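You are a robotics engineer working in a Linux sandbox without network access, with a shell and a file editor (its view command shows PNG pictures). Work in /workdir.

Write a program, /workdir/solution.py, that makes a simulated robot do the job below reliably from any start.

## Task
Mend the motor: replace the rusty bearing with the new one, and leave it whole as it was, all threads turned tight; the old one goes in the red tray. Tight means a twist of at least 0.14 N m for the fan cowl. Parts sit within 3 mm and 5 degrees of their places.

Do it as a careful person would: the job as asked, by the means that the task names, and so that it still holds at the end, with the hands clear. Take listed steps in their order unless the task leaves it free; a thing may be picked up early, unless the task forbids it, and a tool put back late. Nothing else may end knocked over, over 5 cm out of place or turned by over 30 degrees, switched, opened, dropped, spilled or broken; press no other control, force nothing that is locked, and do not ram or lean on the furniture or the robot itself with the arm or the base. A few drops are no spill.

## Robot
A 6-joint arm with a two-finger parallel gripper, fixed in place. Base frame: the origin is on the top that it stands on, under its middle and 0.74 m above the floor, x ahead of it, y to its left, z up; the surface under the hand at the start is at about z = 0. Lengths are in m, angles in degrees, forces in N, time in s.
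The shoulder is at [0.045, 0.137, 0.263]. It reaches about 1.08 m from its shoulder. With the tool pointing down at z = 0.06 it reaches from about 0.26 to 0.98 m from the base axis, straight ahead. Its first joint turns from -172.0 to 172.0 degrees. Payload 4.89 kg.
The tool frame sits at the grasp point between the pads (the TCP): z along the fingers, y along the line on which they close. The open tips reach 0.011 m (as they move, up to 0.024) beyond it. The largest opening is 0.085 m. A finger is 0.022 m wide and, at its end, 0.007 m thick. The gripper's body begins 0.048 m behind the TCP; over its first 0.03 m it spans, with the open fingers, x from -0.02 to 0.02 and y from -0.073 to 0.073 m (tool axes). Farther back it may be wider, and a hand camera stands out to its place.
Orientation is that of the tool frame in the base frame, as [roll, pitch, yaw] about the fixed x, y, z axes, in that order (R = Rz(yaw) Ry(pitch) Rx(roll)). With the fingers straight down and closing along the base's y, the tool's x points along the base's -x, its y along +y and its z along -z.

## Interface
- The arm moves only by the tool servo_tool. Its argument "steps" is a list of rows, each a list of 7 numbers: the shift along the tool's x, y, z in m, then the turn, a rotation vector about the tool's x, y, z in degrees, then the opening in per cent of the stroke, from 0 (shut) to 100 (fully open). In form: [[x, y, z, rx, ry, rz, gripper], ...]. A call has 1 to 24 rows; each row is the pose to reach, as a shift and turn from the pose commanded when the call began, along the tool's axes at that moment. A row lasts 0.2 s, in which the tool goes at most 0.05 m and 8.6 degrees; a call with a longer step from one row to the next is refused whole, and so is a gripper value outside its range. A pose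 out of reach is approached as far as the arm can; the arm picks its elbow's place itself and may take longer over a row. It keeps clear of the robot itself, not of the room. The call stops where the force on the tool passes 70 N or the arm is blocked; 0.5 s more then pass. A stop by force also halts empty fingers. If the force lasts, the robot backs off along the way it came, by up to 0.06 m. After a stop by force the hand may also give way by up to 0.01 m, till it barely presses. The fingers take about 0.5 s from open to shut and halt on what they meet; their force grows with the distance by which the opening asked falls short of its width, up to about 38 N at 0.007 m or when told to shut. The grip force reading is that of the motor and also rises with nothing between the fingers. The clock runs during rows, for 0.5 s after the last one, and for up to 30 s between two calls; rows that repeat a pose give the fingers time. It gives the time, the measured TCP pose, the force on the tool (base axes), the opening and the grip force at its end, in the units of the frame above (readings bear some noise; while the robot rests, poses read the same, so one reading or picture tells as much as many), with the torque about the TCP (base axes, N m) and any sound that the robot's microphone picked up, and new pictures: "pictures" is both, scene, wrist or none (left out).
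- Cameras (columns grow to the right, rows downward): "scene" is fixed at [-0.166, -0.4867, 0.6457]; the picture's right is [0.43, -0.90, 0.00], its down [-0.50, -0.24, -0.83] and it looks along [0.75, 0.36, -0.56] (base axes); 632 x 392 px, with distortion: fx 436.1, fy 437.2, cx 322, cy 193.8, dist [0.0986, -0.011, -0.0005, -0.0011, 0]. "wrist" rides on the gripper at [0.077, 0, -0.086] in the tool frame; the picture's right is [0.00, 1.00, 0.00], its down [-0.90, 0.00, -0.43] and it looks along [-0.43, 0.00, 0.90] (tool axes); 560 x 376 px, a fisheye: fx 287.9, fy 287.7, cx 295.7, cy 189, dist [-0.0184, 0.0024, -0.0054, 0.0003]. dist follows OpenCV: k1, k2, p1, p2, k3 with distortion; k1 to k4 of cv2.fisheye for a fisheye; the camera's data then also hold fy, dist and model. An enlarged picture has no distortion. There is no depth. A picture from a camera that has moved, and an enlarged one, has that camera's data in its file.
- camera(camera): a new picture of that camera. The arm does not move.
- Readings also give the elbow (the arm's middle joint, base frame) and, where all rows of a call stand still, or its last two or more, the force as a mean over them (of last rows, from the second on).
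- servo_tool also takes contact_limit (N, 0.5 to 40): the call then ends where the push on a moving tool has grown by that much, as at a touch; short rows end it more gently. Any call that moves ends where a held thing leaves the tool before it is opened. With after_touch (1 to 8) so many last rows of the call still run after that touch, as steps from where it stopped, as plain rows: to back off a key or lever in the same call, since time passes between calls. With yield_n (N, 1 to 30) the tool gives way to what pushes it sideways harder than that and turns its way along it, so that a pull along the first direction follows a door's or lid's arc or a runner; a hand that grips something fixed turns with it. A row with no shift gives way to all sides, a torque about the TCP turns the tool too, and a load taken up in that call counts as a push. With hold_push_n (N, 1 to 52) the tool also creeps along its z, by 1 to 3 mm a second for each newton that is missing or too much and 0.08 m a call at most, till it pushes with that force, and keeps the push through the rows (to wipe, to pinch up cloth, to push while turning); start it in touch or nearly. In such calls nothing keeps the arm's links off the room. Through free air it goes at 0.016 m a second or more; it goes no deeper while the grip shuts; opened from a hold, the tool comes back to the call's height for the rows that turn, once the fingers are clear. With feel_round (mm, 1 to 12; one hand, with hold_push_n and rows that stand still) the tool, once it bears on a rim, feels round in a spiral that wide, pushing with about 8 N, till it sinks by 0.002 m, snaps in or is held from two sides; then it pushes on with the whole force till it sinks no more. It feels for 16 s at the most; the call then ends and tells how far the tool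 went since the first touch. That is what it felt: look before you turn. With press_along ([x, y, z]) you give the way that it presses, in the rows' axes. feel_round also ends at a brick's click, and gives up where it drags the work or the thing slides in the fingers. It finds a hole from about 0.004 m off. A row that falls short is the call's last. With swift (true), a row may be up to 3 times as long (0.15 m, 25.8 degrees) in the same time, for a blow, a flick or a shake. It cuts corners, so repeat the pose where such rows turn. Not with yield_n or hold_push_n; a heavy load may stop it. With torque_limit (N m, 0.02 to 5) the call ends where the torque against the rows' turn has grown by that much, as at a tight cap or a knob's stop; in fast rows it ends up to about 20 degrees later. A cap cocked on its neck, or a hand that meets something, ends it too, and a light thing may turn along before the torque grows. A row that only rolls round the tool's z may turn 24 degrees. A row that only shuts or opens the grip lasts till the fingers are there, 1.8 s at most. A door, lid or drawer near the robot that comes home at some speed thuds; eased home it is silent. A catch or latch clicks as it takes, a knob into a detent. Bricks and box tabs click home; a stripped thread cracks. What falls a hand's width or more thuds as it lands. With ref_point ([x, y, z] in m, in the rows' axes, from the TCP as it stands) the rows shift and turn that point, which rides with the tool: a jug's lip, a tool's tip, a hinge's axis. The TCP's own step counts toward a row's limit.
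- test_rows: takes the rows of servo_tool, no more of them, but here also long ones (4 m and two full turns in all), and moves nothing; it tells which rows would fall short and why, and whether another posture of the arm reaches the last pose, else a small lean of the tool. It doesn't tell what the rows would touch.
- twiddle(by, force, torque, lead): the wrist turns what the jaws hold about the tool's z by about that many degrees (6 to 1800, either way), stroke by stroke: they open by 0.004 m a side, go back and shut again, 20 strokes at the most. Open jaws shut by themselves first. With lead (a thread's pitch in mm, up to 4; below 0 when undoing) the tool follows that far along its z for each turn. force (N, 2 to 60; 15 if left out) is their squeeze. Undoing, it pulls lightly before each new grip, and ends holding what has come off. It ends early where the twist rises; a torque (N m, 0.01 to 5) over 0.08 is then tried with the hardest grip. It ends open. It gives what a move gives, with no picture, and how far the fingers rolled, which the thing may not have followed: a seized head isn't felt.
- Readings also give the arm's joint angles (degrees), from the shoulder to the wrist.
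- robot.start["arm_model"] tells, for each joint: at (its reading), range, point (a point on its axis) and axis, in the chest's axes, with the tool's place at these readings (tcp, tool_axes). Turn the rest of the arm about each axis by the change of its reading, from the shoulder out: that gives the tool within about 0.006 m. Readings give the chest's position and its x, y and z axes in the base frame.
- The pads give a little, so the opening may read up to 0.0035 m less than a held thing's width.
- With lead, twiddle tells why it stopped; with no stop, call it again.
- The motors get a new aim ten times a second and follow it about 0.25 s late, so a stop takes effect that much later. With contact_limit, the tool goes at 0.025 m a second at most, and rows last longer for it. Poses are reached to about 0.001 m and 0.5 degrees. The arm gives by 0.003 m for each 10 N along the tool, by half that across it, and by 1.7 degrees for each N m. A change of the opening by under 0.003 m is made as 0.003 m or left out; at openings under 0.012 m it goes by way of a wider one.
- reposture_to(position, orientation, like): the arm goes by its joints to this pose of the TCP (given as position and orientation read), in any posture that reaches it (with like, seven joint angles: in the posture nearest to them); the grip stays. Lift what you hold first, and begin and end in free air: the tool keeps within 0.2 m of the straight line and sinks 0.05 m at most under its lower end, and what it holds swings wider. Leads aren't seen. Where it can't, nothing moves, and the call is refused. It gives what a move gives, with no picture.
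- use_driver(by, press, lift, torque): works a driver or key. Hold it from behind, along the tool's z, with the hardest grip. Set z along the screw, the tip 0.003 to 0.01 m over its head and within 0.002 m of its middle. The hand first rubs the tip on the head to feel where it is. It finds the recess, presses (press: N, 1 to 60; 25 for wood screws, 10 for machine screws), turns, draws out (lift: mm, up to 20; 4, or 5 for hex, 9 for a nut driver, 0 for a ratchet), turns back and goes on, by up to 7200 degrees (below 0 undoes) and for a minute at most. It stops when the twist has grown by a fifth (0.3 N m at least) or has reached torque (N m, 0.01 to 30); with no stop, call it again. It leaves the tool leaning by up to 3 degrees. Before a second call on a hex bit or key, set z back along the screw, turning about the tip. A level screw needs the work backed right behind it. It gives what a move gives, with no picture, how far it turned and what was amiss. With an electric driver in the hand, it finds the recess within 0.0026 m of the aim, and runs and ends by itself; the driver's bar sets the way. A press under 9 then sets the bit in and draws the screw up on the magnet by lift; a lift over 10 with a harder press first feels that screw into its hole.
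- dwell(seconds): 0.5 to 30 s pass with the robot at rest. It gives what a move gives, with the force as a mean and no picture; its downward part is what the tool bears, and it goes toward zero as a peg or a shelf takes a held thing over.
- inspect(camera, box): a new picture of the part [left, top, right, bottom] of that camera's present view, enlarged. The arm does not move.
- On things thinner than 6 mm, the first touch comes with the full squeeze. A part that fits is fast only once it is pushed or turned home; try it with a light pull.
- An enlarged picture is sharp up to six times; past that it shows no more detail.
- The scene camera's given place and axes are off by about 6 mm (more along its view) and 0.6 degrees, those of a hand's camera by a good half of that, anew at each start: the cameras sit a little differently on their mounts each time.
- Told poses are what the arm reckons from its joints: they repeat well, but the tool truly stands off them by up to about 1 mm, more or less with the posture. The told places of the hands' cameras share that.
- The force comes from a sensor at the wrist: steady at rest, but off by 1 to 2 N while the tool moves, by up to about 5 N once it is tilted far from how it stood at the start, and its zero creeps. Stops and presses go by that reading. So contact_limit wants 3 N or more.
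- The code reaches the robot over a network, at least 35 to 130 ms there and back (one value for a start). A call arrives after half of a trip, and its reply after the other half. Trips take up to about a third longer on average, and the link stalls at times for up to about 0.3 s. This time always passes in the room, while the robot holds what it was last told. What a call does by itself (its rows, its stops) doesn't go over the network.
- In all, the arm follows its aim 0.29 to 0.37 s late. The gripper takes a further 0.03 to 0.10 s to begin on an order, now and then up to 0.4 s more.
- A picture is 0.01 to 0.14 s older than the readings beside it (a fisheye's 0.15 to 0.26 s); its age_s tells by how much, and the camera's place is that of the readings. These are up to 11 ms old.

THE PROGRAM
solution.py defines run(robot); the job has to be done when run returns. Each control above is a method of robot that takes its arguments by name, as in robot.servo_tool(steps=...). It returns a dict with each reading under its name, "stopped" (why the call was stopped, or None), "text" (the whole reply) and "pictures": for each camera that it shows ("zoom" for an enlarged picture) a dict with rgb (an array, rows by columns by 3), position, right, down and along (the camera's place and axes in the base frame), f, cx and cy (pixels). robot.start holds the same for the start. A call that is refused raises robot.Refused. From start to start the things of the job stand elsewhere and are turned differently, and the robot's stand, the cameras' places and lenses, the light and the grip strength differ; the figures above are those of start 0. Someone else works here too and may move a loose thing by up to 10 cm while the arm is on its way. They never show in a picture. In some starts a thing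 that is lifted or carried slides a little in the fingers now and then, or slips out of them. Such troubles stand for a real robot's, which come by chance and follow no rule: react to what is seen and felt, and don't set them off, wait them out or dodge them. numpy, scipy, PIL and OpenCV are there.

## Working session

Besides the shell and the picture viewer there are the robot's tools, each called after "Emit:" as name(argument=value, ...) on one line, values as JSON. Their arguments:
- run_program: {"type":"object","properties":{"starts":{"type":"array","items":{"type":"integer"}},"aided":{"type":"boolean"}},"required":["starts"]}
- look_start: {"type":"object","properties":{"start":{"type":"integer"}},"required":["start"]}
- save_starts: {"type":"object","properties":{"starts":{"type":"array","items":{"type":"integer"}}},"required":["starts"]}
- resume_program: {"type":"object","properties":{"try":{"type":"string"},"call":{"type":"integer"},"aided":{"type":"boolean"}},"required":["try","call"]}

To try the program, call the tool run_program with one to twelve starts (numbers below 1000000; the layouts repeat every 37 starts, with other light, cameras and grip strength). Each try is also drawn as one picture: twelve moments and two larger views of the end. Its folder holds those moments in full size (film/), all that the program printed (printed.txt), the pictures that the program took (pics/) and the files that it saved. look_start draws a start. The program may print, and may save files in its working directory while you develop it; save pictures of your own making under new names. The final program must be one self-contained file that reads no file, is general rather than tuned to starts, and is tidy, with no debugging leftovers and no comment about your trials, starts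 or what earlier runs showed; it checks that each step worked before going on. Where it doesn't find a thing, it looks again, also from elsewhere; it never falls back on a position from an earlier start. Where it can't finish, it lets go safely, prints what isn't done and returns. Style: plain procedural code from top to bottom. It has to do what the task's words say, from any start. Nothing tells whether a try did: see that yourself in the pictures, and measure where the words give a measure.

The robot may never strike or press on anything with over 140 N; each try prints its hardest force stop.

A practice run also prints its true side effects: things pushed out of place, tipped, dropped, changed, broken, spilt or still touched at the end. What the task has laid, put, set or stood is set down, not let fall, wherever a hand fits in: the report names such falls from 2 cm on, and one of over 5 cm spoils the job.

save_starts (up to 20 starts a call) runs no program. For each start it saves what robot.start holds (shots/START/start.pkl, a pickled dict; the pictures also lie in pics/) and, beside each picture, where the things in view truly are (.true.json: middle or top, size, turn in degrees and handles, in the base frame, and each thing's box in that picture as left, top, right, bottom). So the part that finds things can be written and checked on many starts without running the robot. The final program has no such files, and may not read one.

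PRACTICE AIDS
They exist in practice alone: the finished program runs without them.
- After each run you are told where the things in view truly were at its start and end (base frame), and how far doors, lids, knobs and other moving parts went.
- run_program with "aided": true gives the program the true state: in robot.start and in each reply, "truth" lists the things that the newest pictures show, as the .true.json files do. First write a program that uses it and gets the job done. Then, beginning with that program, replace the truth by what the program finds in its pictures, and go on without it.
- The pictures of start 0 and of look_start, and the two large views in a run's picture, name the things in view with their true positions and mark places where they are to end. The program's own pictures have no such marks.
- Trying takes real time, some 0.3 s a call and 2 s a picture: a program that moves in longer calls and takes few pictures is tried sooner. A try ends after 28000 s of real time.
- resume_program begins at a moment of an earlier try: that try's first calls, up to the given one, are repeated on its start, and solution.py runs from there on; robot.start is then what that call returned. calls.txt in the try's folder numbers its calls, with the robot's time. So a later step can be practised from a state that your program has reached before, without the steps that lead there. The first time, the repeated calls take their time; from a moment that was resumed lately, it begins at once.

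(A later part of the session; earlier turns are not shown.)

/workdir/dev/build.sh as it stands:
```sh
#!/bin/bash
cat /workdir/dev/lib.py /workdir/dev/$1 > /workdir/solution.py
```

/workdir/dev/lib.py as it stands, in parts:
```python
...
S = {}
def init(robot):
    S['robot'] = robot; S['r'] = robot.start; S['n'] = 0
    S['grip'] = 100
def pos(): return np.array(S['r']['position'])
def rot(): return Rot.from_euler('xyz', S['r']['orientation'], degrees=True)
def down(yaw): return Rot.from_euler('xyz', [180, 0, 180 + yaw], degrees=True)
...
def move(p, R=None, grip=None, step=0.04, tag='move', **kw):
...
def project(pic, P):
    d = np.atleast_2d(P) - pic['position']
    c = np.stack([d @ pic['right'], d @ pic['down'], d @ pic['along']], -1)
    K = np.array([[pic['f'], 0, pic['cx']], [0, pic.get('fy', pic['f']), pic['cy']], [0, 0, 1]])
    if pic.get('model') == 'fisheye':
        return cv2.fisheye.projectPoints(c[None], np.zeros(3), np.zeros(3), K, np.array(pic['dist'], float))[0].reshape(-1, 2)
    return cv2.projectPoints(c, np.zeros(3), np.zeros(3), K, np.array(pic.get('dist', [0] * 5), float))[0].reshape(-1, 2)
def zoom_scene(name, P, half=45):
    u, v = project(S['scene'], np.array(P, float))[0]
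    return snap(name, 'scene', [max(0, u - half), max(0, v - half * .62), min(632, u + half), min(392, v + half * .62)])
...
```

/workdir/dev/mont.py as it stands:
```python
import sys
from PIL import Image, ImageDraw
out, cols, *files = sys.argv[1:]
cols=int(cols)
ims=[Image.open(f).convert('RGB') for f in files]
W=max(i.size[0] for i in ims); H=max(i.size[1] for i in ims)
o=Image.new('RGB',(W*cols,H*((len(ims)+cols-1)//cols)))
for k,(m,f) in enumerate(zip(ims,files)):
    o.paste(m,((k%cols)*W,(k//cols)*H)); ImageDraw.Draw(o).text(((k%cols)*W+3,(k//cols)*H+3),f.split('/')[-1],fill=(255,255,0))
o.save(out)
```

```bash
cd /workdir; cat > dev/pr.sh <<'EOF'
#!/bin/bash
grep -v truth $1/printed.txt | sed -e 's/, "joints allow[^"]*"//; s/"joints allow[^"]*"//' | grep -v '^\[move.*None' | sed -e "s/stop=None//; s/'mean force[^']*'//; s/ gf=[0-9.]* j6=[-0-9.]*//; s/: the force on the tool.*//" | cut -c1-${2:-260}
EOF
d=$(ls -d runs/* | tail -1); dev/pr.sh $d 400; grep truth $d/printed.txt | python3 -c "
import sys,re
for l in sys.stdin:
    n=l.split()[1]; t=eval(l[l.index('['):]); print(n,[(a[0],a[1],a[3],a[4],a[5][0]) for a in t if a[1][2]>0.05])"
```

```text
[move] t=293.6 p=[0.5508, -0.1651, 0.1445] o=[-180.0, 0.3, 179.9] F=[0.3, 0.2, 1.1] M=[-0.06, 0.0, 0.0] w=0.0176 stop=stopped in row 9
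[press] t=295.1 p=[0.5509, -0.1651, 0.1444] o=[-180.0, 0.3, 179.9] F=[-0.4, 0.6, 5.6] M=[-0.02, 0.07, 0.0] w=0.0176  []
[press] t=296.6 p=[0.5509, -0.1649, 0.1443] o=[-179.9, 0.3, 179.9] F=[-0.6, -0.3, 10.4] M=[-0.04, 0.06, 0.0] w=0.0176  []
[press] t=298.1 p=[0.551, -0.1651, 0.1442] o=[-180.0, 0.2, 179.8] F=[-3.5, 1.9, 16.0] M=[0.05, 0.1, -0.02] w=0.0176  []
[press] t=299.6 p=[0.551, -0.165, 0.1442] o=[-179.9, 0.3, 179.9] F=[-3.4, 1.1, 20.6] M=[-0.01, 0.13, 0.01] w=0.0176  []
[press] t=301.7 p=[0.5505, -0.1649, 0.1433] o=[180.0, 0.1, -179.9] F=[-5.6, 4.0, 23.3] M=[0.03, 0.12, 0.0] w=0.014  [, 'heard: snap']
[press] t=303.2 p=[0.5505, -0.1649, 0.1433] o=[180.0, 0.1, -179.9] F=[-6.7, 4.6, 28.8] M=[0.07, 0.17, 0.0] w=0.014  []
[press] t=304.7 p=[0.5505, -0.1649, 0.1433] o=[180.0, 0.1, -179.9] F=[-8.1, 5.5, 33.8] M=[0.06, 0.18, -0.01] w=0.014  []
[press] t=306.2 p=[0.5505, -0.165, 0.1432] o=[180.0, 0.1, -179.9] F=[-9.3, 5.8, 38.9] M=[0.13, 0.23, -0.01] w=0.0144  []
[press] t=307.7 p=[0.5505, -0.1651, 0.1432] o=[180.0, 0.1, -179.9] F=[-10.5, 6.4, 44.1] M=[0.15, 0.27, -0.01] w=0.0144  []
[press] t=309.2 p=[0.5505, -0.1652, 0.1431] o=[180.0, 0.1, -179.9] F=[-11.7, 6.9, 48.9] M=[0.21, 0.3, -0.01] w=0.0148  []
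[press] t=310.6 p=[0.5505, -0.1653, 0.1431] o=[179.9, 0.1, -179.9] F=[-12.9, 7.6, 54.2] M=[0.23, 0.33, -0.02] w=0.0148  []
[servo_tool] t=311.8 p=[0.5504, -0.1649, 0.1522] o=[179.8, -0.1, -179.9] F=[-0.2, 0.0, -0.4] M=[0.0, -0.03, -0.02] w=0.0173 stop=stopped in row 2: the held thing left the tool; the commanded pose is now the measured one [, 'stopped in row 2: the held thing left the tool; the commanded pose is now the measured one']
[grip] t=321.4 p=[0.5299, -0.3645, 0.024] o=[179.9, 0.4, -179.8] F=[0.1, 0.2, 0.3] M=[-0.04, 0.02, 0.0] w=0.0457  []
[move] t=328.8 p=[0.551, -0.1647, 0.1578] o=[-179.8, -0.1, -179.9] F=[0.1, 0.0, 0.6] M=[-0.07, 0.06, 0.01] w=0.0457 stop=stopped in row 5
[feel] t=333.1 p=[0.5501, -0.1651, 0.1446] o=[-179.9, 0.4, -179.9] F=[-0.1, 0.3, 1.6] M=[-0.01, 0.01, 0.01] w=0.0457 stop=stopped in row 4: it sank and bears again, or is held from two sides; the commanded pose is now the measured one [, 'the tool went since the first touch: [-0.0009, -0.0003, -0.0131]', 'stopped in row 4: it sank and bears again, or is held from two sides; the commanded pose is n
[grip] t=334.5 p=[0.5502, -0.1651, 0.1446] o=[-179.9, 0.4, -179.9] F=[0.3, 0.3, 0.5] M=[-0.05, 0.05, 0.0] w=0.0684  []
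[move] t=338.9 p=[0.5502, -0.1648, 0.1615] o=[179.9, -0.1, -179.9] F=[0.1, 0.0, 1.6] M=[0.0, -0.02, 0.01] w=0.0122 stop=stopped in row 7
[press] t=340.4 p=[0.5502, -0.1649, 0.1615] o=[179.9, -0.1, -179.9] F=[-0.8, 0.5, 5.6] M=[-0.01, 0.03, 0.02] w=0.0122  []
[press] t=341.9 p=[0.5502, -0.1649, 0.1614] o=[179.9, -0.1, -179.9] F=[-2.7, 1.4, 10.9] M=[0.02, -0.01, 0.0] w=0.0122  []
[press] t=343.4 p=[0.5502, -0.165, 0.1614] o=[179.9, -0.1, -179.9] F=[-3.8, 2.1, 15.8] M=[0.04, 0.06, 0.02] w=0.013  []
[press] t=344.9 p=[0.5502, -0.165, 0.1613] o=[179.9, -0.1, -179.9] F=[-5.0, 2.7, 20.8] M=[0.08, 0.1, 0.01] w=0.013  []
[press] t=346.3 p=[0.5502, -0.1651, 0.1612] o=[179.9, -0.1, -179.9] F=[-6.3, 3.6, 26.1] M=[0.08, 0.13, 0.01] w=0.0133  []
[press] t=347.8 p=[0.5502, -0.1652, 0.1612] o=[179.9, -0.1, -179.9] F=[-7.6, 4.2, 31.0] M=[0.13, 0.16, 0.02] w=0.0133  []
[press] t=349.3 p=[0.5502, -0.1653, 0.1611] o=[179.9, -0.1, -179.9] F=[-8.9, 4.8, 36.3] M=[0.16, 0.18, 0.02] w=0.0137  []
[press] t=350.8 p=[0.5498, -0.1654, 0.1603] o=[179.9, 0.2, 179.9] F=[-8.9, 4.9, 38.4] M=[0.22, 0.34, 0.02] w=0.0137  [, 'heard: snap']
[press] t=352.3 p=[0.5499, -0.1654, 0.1604] o=[179.9, 0.2, 180.0] F=[-9.6, 5.6, 43.7] M=[0.22, 0.4, 0.06] w=0.0137  []
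[press] t=354.4 p=[0.55, -0.1657, 0.1604] o=[-179.9, 0.1, 180.0] F=[-10.8, 5.8, 48.4] M=[0.27, 0.38, 0.03] w=0.0122  []
[press] t=355.9 p=[0.5501, -0.1658, 0.1604] o=[180.0, 0.1, -179.9] F=[-12.7, 7.2, 54.1] M=[0.28, 0.4, 0.07] w=0.0122  []
[servo_tool] t=357.1 p=[0.5501, -0.1649, 0.1689] o=[-179.9, 0.1, 180.0] F=[-0.3, 0.2, -0.1] M=[-0.02, -0.04, 0.01] w=0.0112 stop=stopped in row 2: the held thing left the tool; the commanded pose is now the measured one [, 'stopped in row 2: the held thing left the tool; the commanded pose is now the measured one']
[grip] t=365.6 p=[0.4298, -0.3652, 0.0367] o=[-179.9, 0.1, -180.0] F=[0.1, 0.5, 0.6] M=[-0.08, 0.0, 0.0] w=0.0562  []
[cowl] t=376.0 p=[0.5504, -0.1657, 0.1379] o=[-179.9, 0.1, 179.9] F=[-0.2, 0.5, 0.1] M=[-0.04, -0.01, 0.0] w=0.0562  []
[cowl] t=377.5 p=[0.5502, -0.1656, 0.1362] o=[-179.9, 0.1, 179.9] F=[-0.3, 0.3, 0.1] M=[-0.03, -0.02, 0.0] w=0.0562  []
[cowl] t=379.0 p=[0.5502, -0.1654, 0.134] o=[-179.9, 0.1, 179.9] F=[0.0, 0.3, 0.1] M=[-0.04, 0.0, 0.01] w=0.0562  []
[cowl] t=380.5 p=[0.5503, -0.1654, 0.132] o=[-179.9, 0.1, 179.9] F=[0.0, 0.4, -0.1] M=[-0.05, -0.02, 0.0] w=0.0562  []
[cowl] t=382.0 p=[0.5502, -0.1654, 0.1299] o=[-180.0, 0.1, 179.9] F=[-0.1, 0.4, 0.4] M=[-0.05, 0.01, 0.0] w=0.0562  []
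[cowl] t=383.5 p=[0.55, -0.165, 0.1282] o=[-180.0, 0.0, 179.9] F=[-1.6, 1.9, 1.1] M=[-0.06, 0.01, 0.0] w=0.0562  []
[cowl] t=384.9 p=[0.55, -0.165, 0.1281] o=[-180.0, 0.0, 179.9] F=[-1.8, 2.0, 5.4] M=[-0.05, 0.05, 0.01] w=0.0562  []
[cowl] t=386.4 p=[0.55, -0.165, 0.1281] o=[-180.0, 0.0, 179.9] F=[-3.4, 2.6, 10.7] M=[0.0, 0.06, 0.01] w=0.0562  []
[twiddle] t=437.7 p=[0.55, -0.1654, 0.1255] o=[-179.9, 0.0, 59.2] F=[-0.1, 0.1, 0.0] M=[0.0, -0.01, 0.0] w=0.0695 stop=the twist at the wrist rose to the torque asked for [, 'fingers rolled: 665.0', 'strokes: 6', 'stopped: the twist at the wrist rose to the torque asked for']
sh_in [('new bearing', [0.55, -0.165, 0.111], -32.0, 0, 0.106), ('rear end shield', [0.55, -0.165, 0.108], -3.0, 0, 0.096)]
fan_in0 [('new bearing', [0.55, -0.165, 0.111], -32.0, 0, 0.106), ('rear end shield', [0.55, -0.165, 0.108], -3.0, 0, 0.096), ('motor fan', [0.55, -0.165, 0.13], -9.0, 0, 0.123)]
fan_in [('new bearing', [0.55, -0.165, 0.111], -32.0, 0, 0.106), ('rear end shield', [0.55, -0.165, 0.108], -3.0, 0, 0.096), ('motor fan', [0.55, -0.165, 0.129], -9.0, 0, 0.122)]
cowl_in [('new bearing', [0.55, -0.165, 0.111], -32.0, 0, 0.106), ('rear end shield', [0.55, -0.165, 0.108], -3.0, 0, 0.096), ('motor fan', [0.55, -0.165, 0.129], -9.0, 0, 0.122), ('fan cowl', [0.55, -0.165, 0.119], 0.0, 0, 0.091)]
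cowl_in2 [('new bearing', [0.55, -0.165, 0.111], -32.0, 0, 0.106), ('rear end shield', [0.55, -0.165, 0.108], -3.0, 0, 0.096), ('motor fan', [0.55, -0.165, 0.129], -9.0, 0, 0.122), ('fan cowl', [0.55, -0.165, 0.116], 1.0, 0, 0.088)]
```

```bash
cd /workdir/dev; cat > e8.py <<'EOF'
def run(robot):
    init(robot)
    S['scene'] = robot.start['pictures']['scene']
    C = {'p': pos(), 'R': rot()}
    def go(p, R, step=0.04, hold=0, tag='', **kw):
        p = np.array(p, float)
        d = C['R'].inv().apply(p - C['p']); w = np.degrees((C['R'].inv() * R).as_rotvec())
        n = int(max(1, np.ceil(np.linalg.norm(d) / step), np.ceil(np.linalg.norm(w) / 8)))
        rows = [[*(d * i / n), *(w * i / n), 100] for i in range(1, n + 1)]
        rows += [rows[-1]] * hold
        S['r'] = robot.servo_tool(steps=[[float(v) for v in r] for r in rows], **kw)
        C['p'], C['R'] = p, R
        print(tag, S['r']['time_s'], 'err mm', ((pos() - p) * 1000).round(1), 'deg', np.degrees((rot() * R.inv()).as_rotvec()).round(2))
    m = np.array([0.5, -0.3])
    go([*m, 0.3], down(0), tag='far')
    for i in range(2): go([*m, 0.3], down(0), tag='stay', hold=3)
    go([*m, 0.2], down(0), tag='down fast')
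    go([*m, 0.2], down(0), tag='stay', hold=3)
    for k in range(2):
        go([*m, 0.19], down(0), step=0.002, tag='down slow')
        go([*m, 0.18], down(0), step=0.002, tag='down slow')
        go([*m, 0.17], down(0), step=0.002, tag='down slow cl', contact_limit=4)
        go([*m, 0.16], down(0), step=0.002, tag='down slow cl', contact_limit=4)
        go([*m, 0.2], down(0), tag='up')
    for i in range(1, 7): go([m[0] + 0.0003 * i, m[1], 0.2], down(0), tag='x+0.3', hold=1)
    for i in range(1, 7): go([m[0] + 0.0018, m[1] + 0.0003 * i, 0.2], down(0), tag='y+0.3', hold=1)
    for i in range(1, 7): go([m[0] + 0.0018, m[1] + 0.0018 - 0.0003 * i, 0.2], down(0), tag='y-0.3', hold=1)
    go([*m, 0.2], down(-65), tag='yaw')
    zoom_scene('hand_a', [*m, 0.28], 110)
    go([*m, 0.2], down(25), tag='yaw')
    zoom_scene('hand_b', [*m, 0.28], 110)
    r = robot.test_rows(steps=[[0.35, 0, 0.15, 0, 0, 0, 100], [-0.6, 0, 0.15, 0, 0, 0, 100]])
    print({k: v for k, v in r.items() if k != 'truth'})
EOF
./build.sh e8.py
```

```text
(no output)
```

Emit:
run_program(starts=[0], aided=true)

```text
start 0: the program ran to its end; ended at 51 s after 38 calls; force stops 0; side effects: none; picture: runs/010_start0/film.png
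truly, at the start (base frame, m): new bearing middle [0.768, -0.273, 0.009], turned -32.0 degrees; motor fan middle [0.55, -0.165, 0.129], turned 0.0 degrees; fan cowl middle [0.55, -0.165, 0.116], turned 0.0 degrees; red tray top [0.31, -0.19, 0.004], turned 0.0 degrees; leaflet middle [0.619, 0.054, 0.133], turned -2.0 degrees
truly, at the end (base frame, m): new bearing middle [0.768, -0.273, 0.009], turned -32.0 degrees; motor fan middle [0.55, -0.165, 0.129], turned 0.0 degrees; fan cowl middle [0.55, -0.165, 0.116], turned 0.0 degrees; red tray top [0.31, -0.19, 0.004], turned 0.0 degrees; red tray middle [0.31, -0.19, 0.015], turned 0.0 degrees; white spares tray middle [0.768, -0.273, 0.007], turned -32.0 degrees; leaflet middle [0.619, 0.054, 0.133], turned -2.0 degrees
[0. 0. 0.]
stay 9.0 err mm [-0.3 -0.1  0.3] deg [0. 0. 0.]
down slow 10.9 err mm [ 0.1 -0.2  0.2] deg [0. 0. 0.]
down slow 12.8 err mm [ 0.2 -0.4 -0.2] deg [0. 0. 0.]
down slow cl 14.5 err mm [ 0.  -0.4  0.4] deg [0. 0. 0.]
down slow cl 16.4 err mm [ 0.1 -0.2  0.1] deg [0. 0. 0.]
up 17.5 err mm [-0.1  0.   0.3] deg [0. 0. 0.]
down slow 19.4 err mm [0.  0.1 0.1] deg [0. 0. 0.]
down slow 21.2 err mm [-0.2  0.  -0.1] deg [0. 0. 0.]
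down slow cl 22.9 err mm [0.1 0.1 0.7] deg [0. 0. 0.]
down slow cl 24.8 err mm [ 0.3 -0.3  0.2] deg [0. 0. 0.]
up 25.9 err mm [-0.1  0.1  0.4] deg [0. 0. 0.]
x+0.3 27.0 err mm [-0.3  0.   0.4] deg [0. 0. 0.]
x+0.3 28.1 err mm [-0.6  0.   0.4] deg [0. 0. 0.]
x+0.3 29.2 err mm [0.  0.5 0.3] deg [0. 0. 0.]
x+0.3 30.3 err mm [-0.3  0.5  0.3] deg [0. 0. 0.]
x+0.3 31.4 err mm [-0.6  0.5  0.3] deg [0. 0. 0.]
x+0.3 32.4 err mm [-0.4 -0.7  0. ] deg [0. 0. 0.]
y+0.3 33.5 err mm [0.1 0.5 0.2] deg [0. 0. 0.]
y+0.3 34.6 err mm [0.1 0.1 0.2] deg [0. 0. 0.]
y+0.3 35.7 err mm [ 0.1 -0.2  0.2] deg [0. 0. 0.]
y+0.3 36.8 err mm [ 0.1 -0.5  0.2] deg [0. 0. 0.]
y+0.3 37.9 err mm [-0.3  0.3  0.1] deg [0. 0. 0.]
y+0.3 39.0 err mm [-0.3 -0.1  0.1] deg [0. 0. 0.]
y-0.3 40.0 err mm [-0.3  0.2  0.1] deg [0. 0. 0.]
y-0.3 41.1 err mm [ 0.  -0.3  0.1] deg [0. 0. 0.]
y-0.3 42.2 err mm [0.  0.1 0.1] deg [0. 0. 0.]
y-0.3 43.3 err mm [0.  0.4 0.1] deg [0. 0. 0.]
y-0.3 44.4 err mm [ 0.6 -0.3  0. ] deg [0. 0. 0.]
y-0.3 45.5 err mm [0.6 0.  0. ] deg [0. 0. 0.]
yaw 48.0 err mm [0.2 0.1 0. ] deg [-0.13  0.05 -0.1 ]
   truth hand_a [('new bearing', [0.768, -0.273, 0.009], [0.03, 0.03, 0.009], -32.0, 0, [0.004, 0.013]), ('motor fan', [0.55, -0.165, 0.129], [0.046, 0.046, 0.014], 0.0, 0, [0.122, 0.136]), ('fan cowl', [0.55, -0.165, 0.116], [0.056, 0.056, 0.056], 0.0, 0, [0.088, 0.144])]
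yaw 51.2 err mm [ 0.2  0.1 -0.2] deg [ 0.04 -0.09 -0.1 ]
   truth hand_b [('new bearing', [0.768, -0.273, 0.009], [0.03, 0.03, 0.009], -32.0, 0, [0.004, 0.013]), ('motor fan', [0.55, -0.165, 0.129], [0.046, 0.046, 0.014], 0.0, 0, [0.122, 0.136]), ('fan cowl', [0.55, -0.165, 0.116], [0.056, 0.056, 0.056], 0.0, 0, [0.088, 0.144])]
{'stopped': None, 'text': 'would fall short: row 2 (row 2: joint 3 at its end (1 is at the shoulder); short by 0.066 m and 0.0 degrees; no clear posture reaches the last pose from here)', 'would fall short': 'row 2 (row 2: joint 3 at its end (1 is at the shoulder); short by 0.066 m and 0.0 degrees; no clear posture reaches the last pose from here)', 'pictures': {}}
```

```bash
cd /workdir; d=$(ls -d runs/* | tail -1); dev/pr.sh $d 900; cd $d;  python3 ../../dev/mont.py ../../pics/m.png 2 hand_a.png hand_b.png
```

```text
far 3.3 err mm [-0.2 -0.5 -0.2] deg [ 0.1  0.1 -0. ]
stay 4.8 err mm [-0.3 -0.1 -0.3] deg [0. 0. 0.]
stay 6.3 err mm [-0.3 -0.1 -0.3] deg [0. 0. 0.]
down fast 7.5 err mm [-0.2  0.   0.2] deg [0. 0. 0.]
stay 9.0 err mm [-0.3 -0.1  0.3] deg [0. 0. 0.]
down slow 10.9 err mm [ 0.1 -0.2  0.2] deg [0. 0. 0.]
down slow 12.8 err mm [ 0.2 -0.4 -0.2] deg [0. 0. 0.]
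down slow cl 14.5 err mm [ 0.  -0.4  0.4] deg [0. 0. 0.]
down slow cl 16.4 err mm [ 0.1 -0.2  0.1] deg [0. 0. 0.]
up 17.5 err mm [-0.1  0.   0.3] deg [0. 0. 0.]
down slow 19.4 err mm [0.  0.1 0.1] deg [0. 0. 0.]
down slow 21.2 err mm [-0.2  0.  -0.1] deg [0. 0. 0.]
down slow cl 22.9 err mm [0.1 0.1 0.7] deg [0. 0. 0.]
down slow cl 24.8 err mm [ 0.3 -0.3  0.2] deg [0. 0. 0.]
up 25.9 err mm [-0.1  0.1  0.4] deg [0. 0. 0.]
x+0.3 27.0 err mm [-0.3  0.   0.4] deg [0. 0. 0.]
x+0.3 28.1 err mm [-0.6  0.   0.4] deg [0. 0. 0.]
x+0.3 29.2 err mm [0.  0.5 0.3] deg [0. 0. 0.]
x+0.3 30.3 err mm [-0.3  0.5  0.3] deg [0. 0. 0.]
x+0.3 31.4 err mm [-0.6  0.5  0.3] deg [0. 0. 0.]
x+0.3 32.4 err mm [-0.4 -0.7  0. ] deg [0. 0. 0.]
y+0.3 33.5 err mm [0.1 0.5 0.2] deg [0. 0. 0.]
y+0.3 34.6 err mm [0.1 0.1 0.2] deg [0. 0. 0.]
y+0.3 35.7 err mm [ 0.1 -0.2  0.2] deg [0. 0. 0.]
y+0.3 36.8 err mm [ 0.1 -0.5  0.2] deg [0. 0. 0.]
y+0.3 37.9 err mm [-0.3  0.3  0.1] deg [0. 0. 0.]
y+0.3 39.0 err mm [-0.3 -0.1  0.1] deg [0. 0. 0.]
y-0.3 40.0 err mm [-0.3  0.2  0.1] deg [0. 0. 0.]
y-0.3 41.1 err mm [ 0.  -0.3  0.1] deg [0. 0. 0.]
y-0.3 42.2 err mm [0.  0.1 0.1] deg [0. 0. 0.]
y-0.3 43.3 err mm [0.  0.4 0.1] deg [0. 0. 0.]
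y-0.3 44.4 err mm [ 0.6 -0.3  0. ] deg [0. 0. 0.]
y-0.3 45.5 err mm [0.6 0.  0. ] deg [0. 0. 0.]
yaw 48.0 err mm [0.2 0.1 0. ] deg [-0.13  0.05 -0.1 ]
yaw 51.2 err mm [ 0.2  0.1 -0.2] deg [ 0.04 -0.09 -0.1 ]
{'stopped': None, 'text': 'would fall short: row 2 (row 2: joint 3 at its end (1 is at the shoulder); short by 0.066 m and 0.0 degrees; no clear posture reaches the last pose from here)', 'would fall short': 'row 2 (row 2: joint 3 at its end (1 is at the shoulder); short by 0.066 m and 0.0 degrees; no clear posture reaches the last pose from here)', 'pictures': {}}
```

View /workdir/pics/m.png

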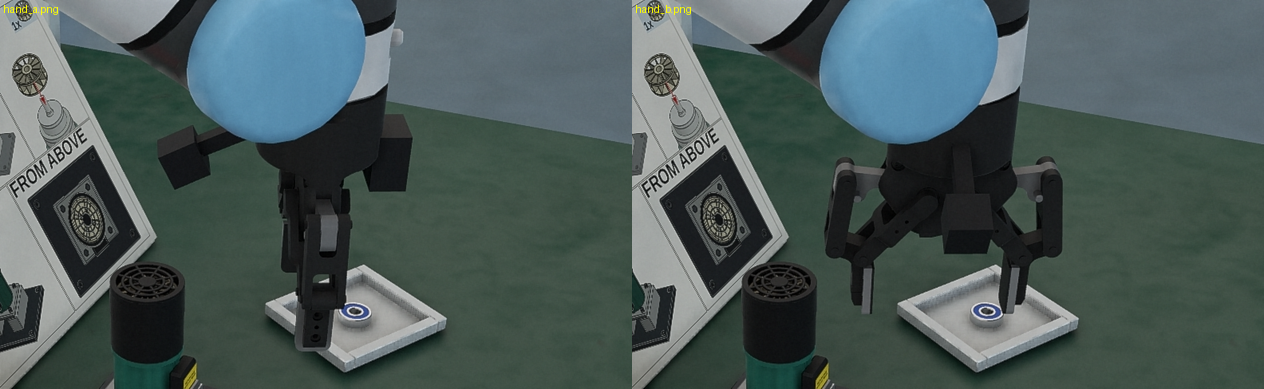

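```bash
cd /workdir/dev; cat > ortho0.py <<'EOF'
import pickle, json, numpy as np, cv2
from lib import project
from PIL import Image
tiles=[]
for i,z in ((0,0.0),(18,0.0),(14,0.0),(4,0.0),(18,0.1),(14,0.1),(8,0.1),(11,0.1)):
    s=pickle.load(open(f'../shots/{i}/start.pkl','rb')); pic=s['pictures']['scene']
    res=0.003
    xs=np.arange(1.0,-0.4,-res); ys=np.arange(0.4,-1.0,-res)
    X,Y=np.meshgrid(xs,ys,indexing='ij')
    P=np.stack([X,Y,np.full_like(X,z)],-1).reshape(-1,3)
    uv=project(pic,P).astype(np.float32)
    d=P-pic['position']; bad=(d@pic['along'])<0.6*np.linalg.norm(d,axis=1)
    uv[bad]=-5
    uv=uv.reshape(*X.shape,2)
    o=cv2.remap(pic['rgb'],uv[...,0],uv[...,1],cv2.INTER_LINEAR)
    o=np.clip(o*1.5,0,255).astype(np.uint8)
    for g in np.arange(-1,1.01,0.1):
        c=(255,255,0) if abs(g)<1e-6 else (90,90,90)
        r=int(round((1.0-g)/res)); cv2.line(o,(0,r),(o.shape[1],r),c,1)
        r=int(round((0.4-g)/res)); cv2.line(o,(r,0),(r,o.shape[0]),c,1)
    cv2.putText(o,f'{i} z={z}',(5,15),0,0.5,(255,255,255))
    tiles.append(o)
Image.fromarray(np.vstack([np.hstack(tiles[:4]),np.hstack(tiles[4:])])).save('../pics/m.png')
EOF
python3 ortho0.py
```

```text
(no output)
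```

View /workdir/pics/m.png

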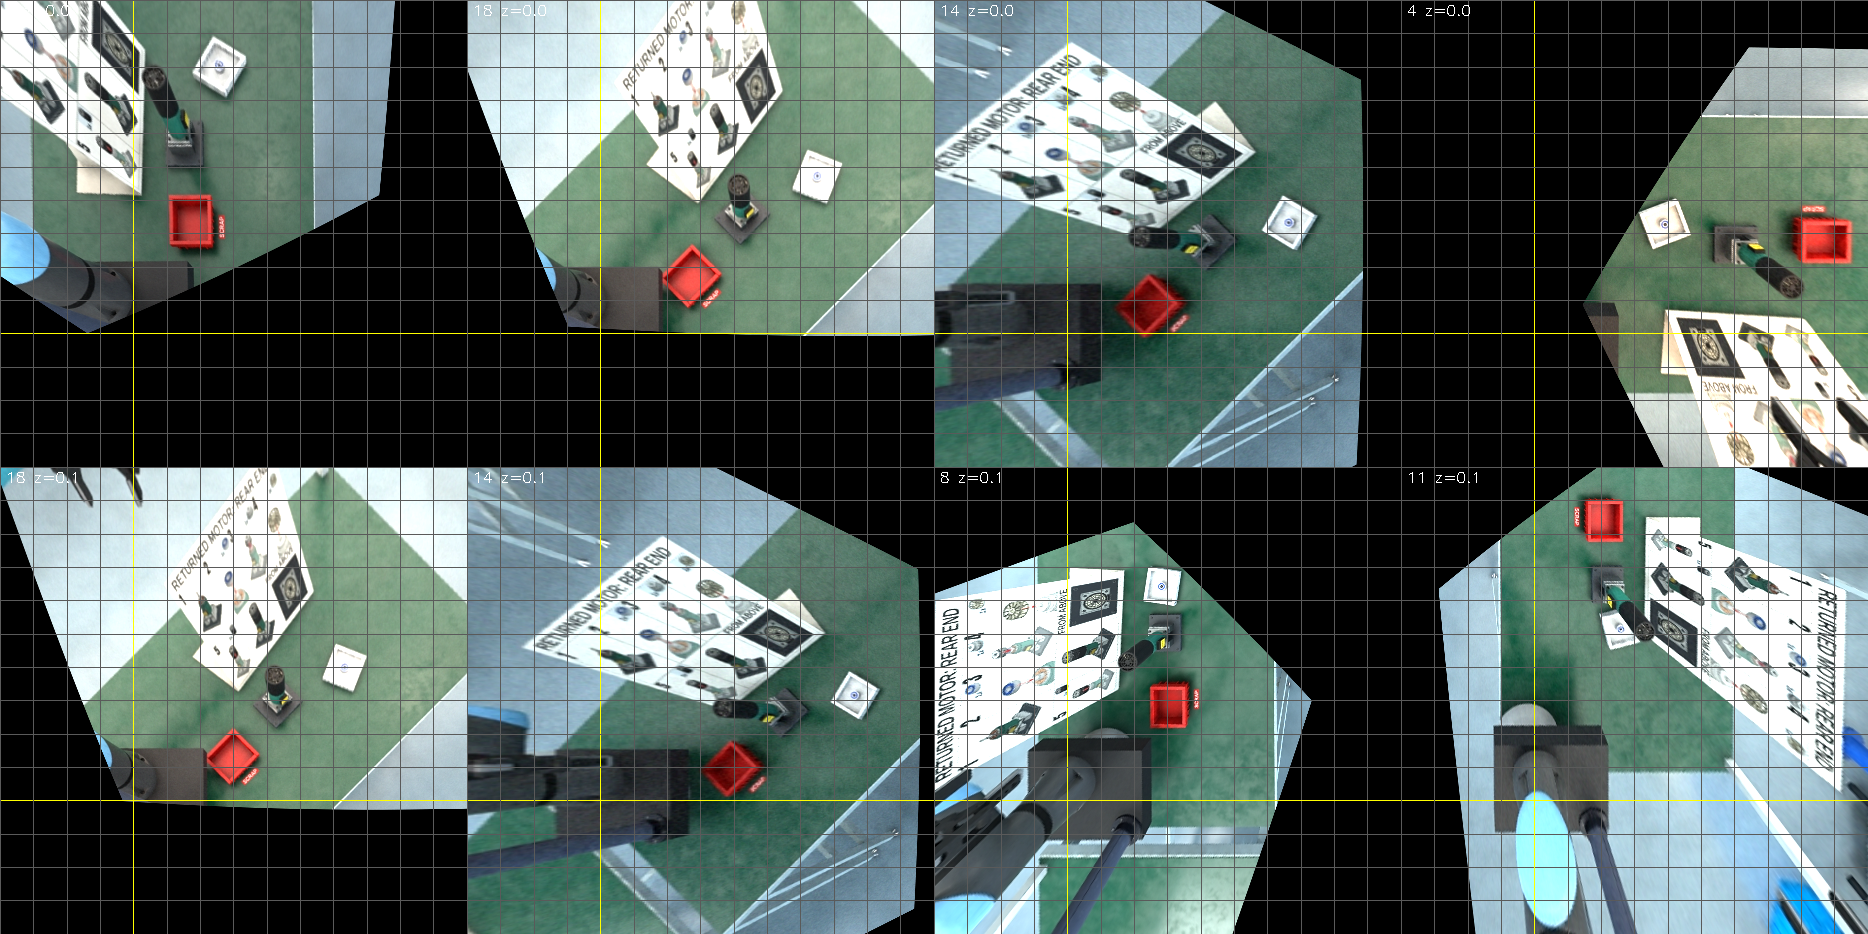

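```bash
cd /workdir/dev; cat > aided.py <<'EOF'
import numpy as np, cv2, pickle
from scipy.spatial.transform import Rotation as Rot
np.set_printoptions(precision=4, suppress=True, linewidth=200)
S = {}
PARTS = {'cowl': ('fan cowl', 0.056, 0.056, 0.088, 0.040), 'fan': ('motor fan', 0.046, 0.014, 0.122, 0.0235),
         'shield': ('rear end shield', 0.050, 0.023, 0.096, 0.0235), 'old': ('rusty bearing', 0.030, 0.009, 0.106, 0.0248),
         'new': ('new bearing', 0.030, 0.009, 0.106, 0.0248)}
def pos(): return np.array(S['r']['position'])
def rot(): return Rot.from_euler('xyz', S['r']['orientation'], degrees=True)
def down(yaw): return Rot.from_euler('xyz', [180, 0, 180 + yaw], degrees=True)
def show(tag, r):
    extra = [l[:110] for l in r['text'].split('\n') if not l.startswith(('time_s', 'position', 'orientation', 'wrist_force', 'moment', 'grip_width', 'grasp_force', 'joint', 'elbow', 'chest', 'mean force'))]
    print(f"[{tag}] t={r.get('time_s')} p={r.get('position')} o={r.get('orientation')} F={r.get('wrist_force')} M={r.get('moment')} w={r.get('grip_width')} gf={r.get('grasp_force')} {extra}")
def call(name, tag='', **kw):
    r = getattr(S['robot'], name)(**kw)
    S['r'] = r
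    show(tag or name, r)
    return r
def go(p, R=None, grip=None, step=0.04, hold=0, tag='go', **kw):
    p = np.array(p, float); R = S['R'] if R is None else R
    if grip is not None: S['grip'] = grip
    while True:
        p0, R0 = S['p'], S['R']
        d = R0.inv().apply(p - p0); w = np.degrees((R0.inv() * R).as_rotvec())
        n = int(max(1, np.ceil(np.linalg.norm(d) / step - 1e-6), np.ceil(np.linalg.norm(w) / 8)))
        k = min(n, 24)
        rows = [[*(d * i / n), *(w * i / n), S['grip']] for i in range(1, k + 1)]
        rows += [rows[-1]] * min(hold, 24 - k)
        r = call('servo_tool', tag, steps=[[float(v) for v in row] for row in rows], **kw)
        if r['stopped'] and 'measured one' in r['stopped']:
            S['p'], S['R'] = pos(), rot()
        elif r['stopped']:
            f = np.clip((pos() - p0) @ (p - p0) / max(1e-12, (p - p0) @ (p - p0)), 0, 1)
            S['p'], S['R'] = p0 + f * (p - p0), R0 * Rot.from_rotvec(np.radians(w * f))
        else:
            S['p'], S['R'] = p0 + (p - p0) * k / n, R0 * Rot.from_rotvec(np.radians(w * k / n))
        if k == n or r['stopped']: return r
def goz(z, **kw): return go([*S['p'][:2], z], **kw)
def grip(g): return go(S['p'], grip=g, hold=1, tag='grip')
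def project(pic, P):
    d = np.atleast_2d(P) - pic['position']
    c = np.stack([d @ pic['right'], d @ pic['down'], d @ pic['along']], -1)
    K = np.array([[pic['f'], 0, pic['cx']], [0, pic.get('fy', pic['f']), pic['cy']], [0, 0, 1]])
    if pic.get('model') == 'fisheye':
        return cv2.fisheye.projectPoints(c[None], np.zeros(3), np.zeros(3), K, np.array(pic['dist'], float))[0].reshape(-1, 2)
    return cv2.projectPoints(c, np.zeros(3), np.zeros(3), K, np.array(pic.get('dist', [0] * 5), float))[0].reshape(-1, 2)
def snap(name, cam='wrist', P=None, radius=0.04):
    if P is None:
        r = S['robot'].camera(camera=cam)
    else:
        w = S['wrist']; R = rot() * w['R'].inv()
        pic = dict(w['pic'], position=pos() + R.apply(w['pic']['position'] - w['p']), **{k: R.apply(w['pic'][k]) for k in ('right', 'down', 'along')})
        u, v = project(pic, np.array(P, float))[0]; h = radius / np.linalg.norm(np.array(P) - pic['position']) * pic['f']
        r = S['robot'].inspect(camera='wrist', box=[int(max(0, u - h)), int(max(0, v - h)), int(min(560, u + h)), int(min(376, v + h))])
    pic = list(r['pictures'].values())[0]
    S['n'] += 1
    pickle.dump(dict(pic, tcp=pos(), ori=S['r']['orientation'], truth=r.get('truth'), w=S['r']['grip_width']), open(f"{S['n']:02d}_{name}.pkl", 'wb'))
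    note(r, name)
    return pic
def note(r, name=''):
    for t in r.get('truth', []):
        if 'centre' in t:
            o = S['T'].get(t['name'])
            if o is None or np.abs(np.array(o['centre']) - t['centre']).max() > 0.0015 or abs(o['tilt'] - t['tilt']) > 1:
                print('   true', name, t['name'], t['centre'], 'yaw', t['yaw'], 'tilt', t['tilt'], 'rel', (np.array(t['centre']) - pos()).round(4))
            S['T'][t['name']] = t
        else: S['T']['tray'] = t
def true(part): return np.array(S['T'][PARTS[part][0]]['centre'])
def opening(w): return min(100, w / 0.085 * 100)
def travel(xy, z, R=None):
    if S['p'][2] < z - 0.001: goz(z)
    go([*xy, max(z, S['p'][2])], R)
    if S['p'][2] > z + 0.001: goz(z)
def held(part): return abs(S['r']['grip_width'] - PARTS[part][1]) < 0.004
def put(part, xy, floor=0.0, R=None):
    name, dia, h, seat, reach = PARTS[part]
    travel(xy, 0.21, R)
    snap(part + '_carried', P=pos() - [0, 0, reach - h], radius=dia * 0.75)
    if not held(part): print('LOST', part); snap('lost'); snap('lost_scene', 'scene'); return False
    goz(floor + reach + 0.015)
    goz(floor + reach - 0.006, step=0.002, contact_limit=4, tag='setdown')
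    if not held(part): print('LOST', part); snap('lost'); snap('lost_scene', 'scene'); return False
    grip(opening(dia + 0.015))
    goz(floor + h + 0.06)
    snap(part + '_parked', P=[*xy, floor + h], radius=dia * 0.9)
    return True
def pull(part):
    name, dia, h, seat, reach = PARTS[part]
    m = S['m']
    travel(m, 0.21, down(S['yaw']))
    goz(0.18, grip=opening(dia + 0.02))
    snap(part + '_seated', P=[*m, seat + h], radius=dia * 0.9)
    goz(seat + reach, step=0.004, contact_limit=6)
    grip(0)
    snap(part + '_gripped', P=[*m, seat + h], radius=dia * 0.75)
    z0 = pos()[2]; peak = 0
    goz(S['p'][2] + 0.003, step=0.001, hold=1, tag='pull')
    for i in range(30):
        r = goz(S['p'][2] + 0.0012, step=0.0012, hold=1, tag='pull')
        peak = max(peak, -r['wrist_force'][2])
        if 'pop' in r['text'] or r['stopped'] or (pos()[2] - z0 > 0.004 and r['wrist_force'][2] > -3): break
    print('PULL', part, 'peak', peak, 'grip', r['grasp_force'])
    goz(0.175, step=0.005)
    snap(part + '_pulled', P=pos() - [0, 0, reach - h], radius=dia * 0.75)
    return held(part)
def fetch(part):
    name, dia, h, seat, reach = PARTS[part]
    for attempt in range(3):
        travel(true(part)[:2], 0.21, down(S['yaw']))
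        snap(part + '_over')
        c = true(part)
        if S['T'][name]['tilt'] > 10: print('TIPPED', part); return False
        go([*c[:2], c[2] + h / 2 + 0.06], grip=opening(dia + 0.025))
        snap(part + '_look', P=c + [0, 0, h / 2], radius=dia * 0.9)
        if np.linalg.norm(true(part) - c) > 0.004: continue
        floor = 0.004 if part == 'new' else 0
        go([*true(part)[:2], floor + reach], step=0.004, contact_limit=5)
        grip(0)
        if held(part):
            goz(0.21)
            if held(part): return True
        print('LOST at fetch', part); snap('lost'); snap('lost_scene', 'scene')
    return False
def fit(part):
    name, dia, h, seat, reach = PARTS[part]
    m = S['m']
    for attempt in range(3):
        if not fetch(part): return False
        travel(m, 0.21, down(S['yaw']))
        goz(0.138 + reach + 0.012)
        snap(part + '_inhand', P=pos() - [0, 0, reach - h], radius=dia * 0.75)
        if held(part): break
        print('LOST', part); snap('lost'); snap('lost_scene', 'scene')
    rel = true(part) - pos()
    if np.abs(rel[:2]).max() > 0.0015: go([*(m - rel[:2]), S['p'][2]])
    reach = h / 2 - rel[2]
    r = goz(seat + reach - 0.002, step=0.003, contact_limit=4, tag='insert')
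    gap = pos()[2] - reach - seat
    print('GAP', part, round(gap, 4))
    if gap > 0.0045:
        go(S['p'], hold=3, hold_push_n=14, feel_round=3, tag='feel')
        print('GAP', part, round(pos()[2] - reach - seat, 4))
    if part == 'cowl':
        r = call('twiddle', by=1440, lead=2, force=30, torque=0.25)
        S['p'], S['R'] = pos(), rot(); S['grip'] = opening(r['grip_width'])
        grip(0)
        for i in range(6):
            r = go(S['p'], S['R'] * Rot.from_rotvec([0, 0, np.radians(0.5)]), hold=2, tag='twist')
            if abs(r['moment'][2]) > 0.3: break
        grip(100)
        goz(0.21)
        snap('done')
        return True
    grip(opening(dia + 0.015))
    goz(0.18)
    snap(part + '_loose', P=[*m, seat + h], radius=dia * 0.9)
    go([*m, 0.175], grip=opening({'new': 0.014, 'shield': 0.019, 'fan': 0.014}[part]), hold=2)
    goz(seat + h + 0.02, step=0.003, contact_limit=4, tag='touch')
    peak = 0
    for i in range(40):
        r = goz(S['p'][2] - 0.0015, step=0.0015, hold=1, tag='press')
        if 'snap' in r['text']: print('SNAP', part, peak, r['wrist_force'][2])
        peak = r['wrist_force'][2]
        if peak > 50 or r['stopped']: break
    goz(pos()[2] + 0.003, step=0.005)
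    goz(0.18)
    snap(part + '_home', P=[*m, seat + h], radius=dia * 0.9)
    print('HOME', part, S['T'][name]['foot_top_z'], S['T'][name]['tilt'])
    return True
def run(robot):
    S.update(robot=robot, r=robot.start, n=0, grip=100, T={})
    S['p'], S['R'] = pos(), rot()
    S['wrist'] = dict(pic=robot.start['pictures']['wrist'], p=pos(), R=rot())
    note(robot.start)
    m = S['m'] = true('cowl')[:2]
    a = np.radians(S['T']['fan cowl']['yaw']); B = np.array([[np.cos(a), -np.sin(a)], [np.sin(a), np.cos(a)]])
    S['yaw'] = yaw = np.degrees(np.arctan2(m[1], m[0] - 0.06)) - 15
    travel(m, 0.36, down(yaw))
    snap('high'); snap('scene', 'scene')
    for dy in (90, 0, -90):
        go([*m, 0.36], down(yaw + dy)); snap('high')
    goz(0.2)
    for dy in (-90, 0, 90):
        go([*m, 0.2], down(yaw + dy)); snap('cal', P=[*m, 0.144], radius=0.045)
    go([*m, 0.2], down(yaw))
    taken = [true('new')[:2]]; spots = {}
    for part in ('cowl', 'fan', 'shield'):
        cands = [m + B @ [x, y] for x in np.arange(-0.15, 0.2, 0.01) for y in np.arange(-0.3, -0.16, 0.01)]
        cands = [c for c in cands if np.linalg.norm(c - taken[0]) > 0.15 and all(np.linalg.norm(c - t) > 0.11 for t in taken) and np.linalg.norm(c - S['T']['tray']['top'][:2]) > 0.17 and np.linalg.norm(c - [0.06, 0]) > 0.38]
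        spots[part] = min(cands, key=lambda c: np.linalg.norm(c - m)); taken.append(spots[part])
    goz(0.128, step=0.005, contact_limit=6)
    grip(0)
    snap('cowl_gripped', P=[*m, 0.144], radius=0.042)
    r = call('twiddle', by=-1440, lead=-2, force=30, torque=0.6)
    S['p'], S['R'] = pos(), rot(); S['grip'] = 0
    if not held('cowl'): print('cowl not off'); return
    goz(0.195, step=0.005)
    snap('cowl_pulled', P=pos() + [0, 0, 0.016], radius=0.042)
    if not put('cowl', spots['cowl'], R=down(yaw)): return
    for part in ('fan', 'shield'):
        if not pull(part): print('PULL FAILED', part); snap('lost'); snap('lost_scene', 'scene'); return
        if not put(part, spots[part]): return
    if not pull('old'): print('PULL FAILED old'); snap('lost'); snap('lost_scene', 'scene'); return
    t = np.array(S['T']['tray']['top'][:2]); R = None
    if np.linalg.norm(t) < 0.36:
        away = t - np.clip(t, [-0.11, -0.22], [0.16, 0.12]); away /= np.linalg.norm(away)
        t = t + 0.02 * away
        R = down((np.degrees(np.arctan2(-away[1], -away[0])) - yaw + 180) % 360 - 180 + yaw)
        go([*m, 0.21], R)
    if not put('old', t, 0.004, R): return
    for part in ('new', 'shield', 'fan', 'cowl'):
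        if not fit(part): return
    snap('end', 'scene')
    print('DONE')
EOF
cp aided.py ../solution.py
```

```text
(no output)
```

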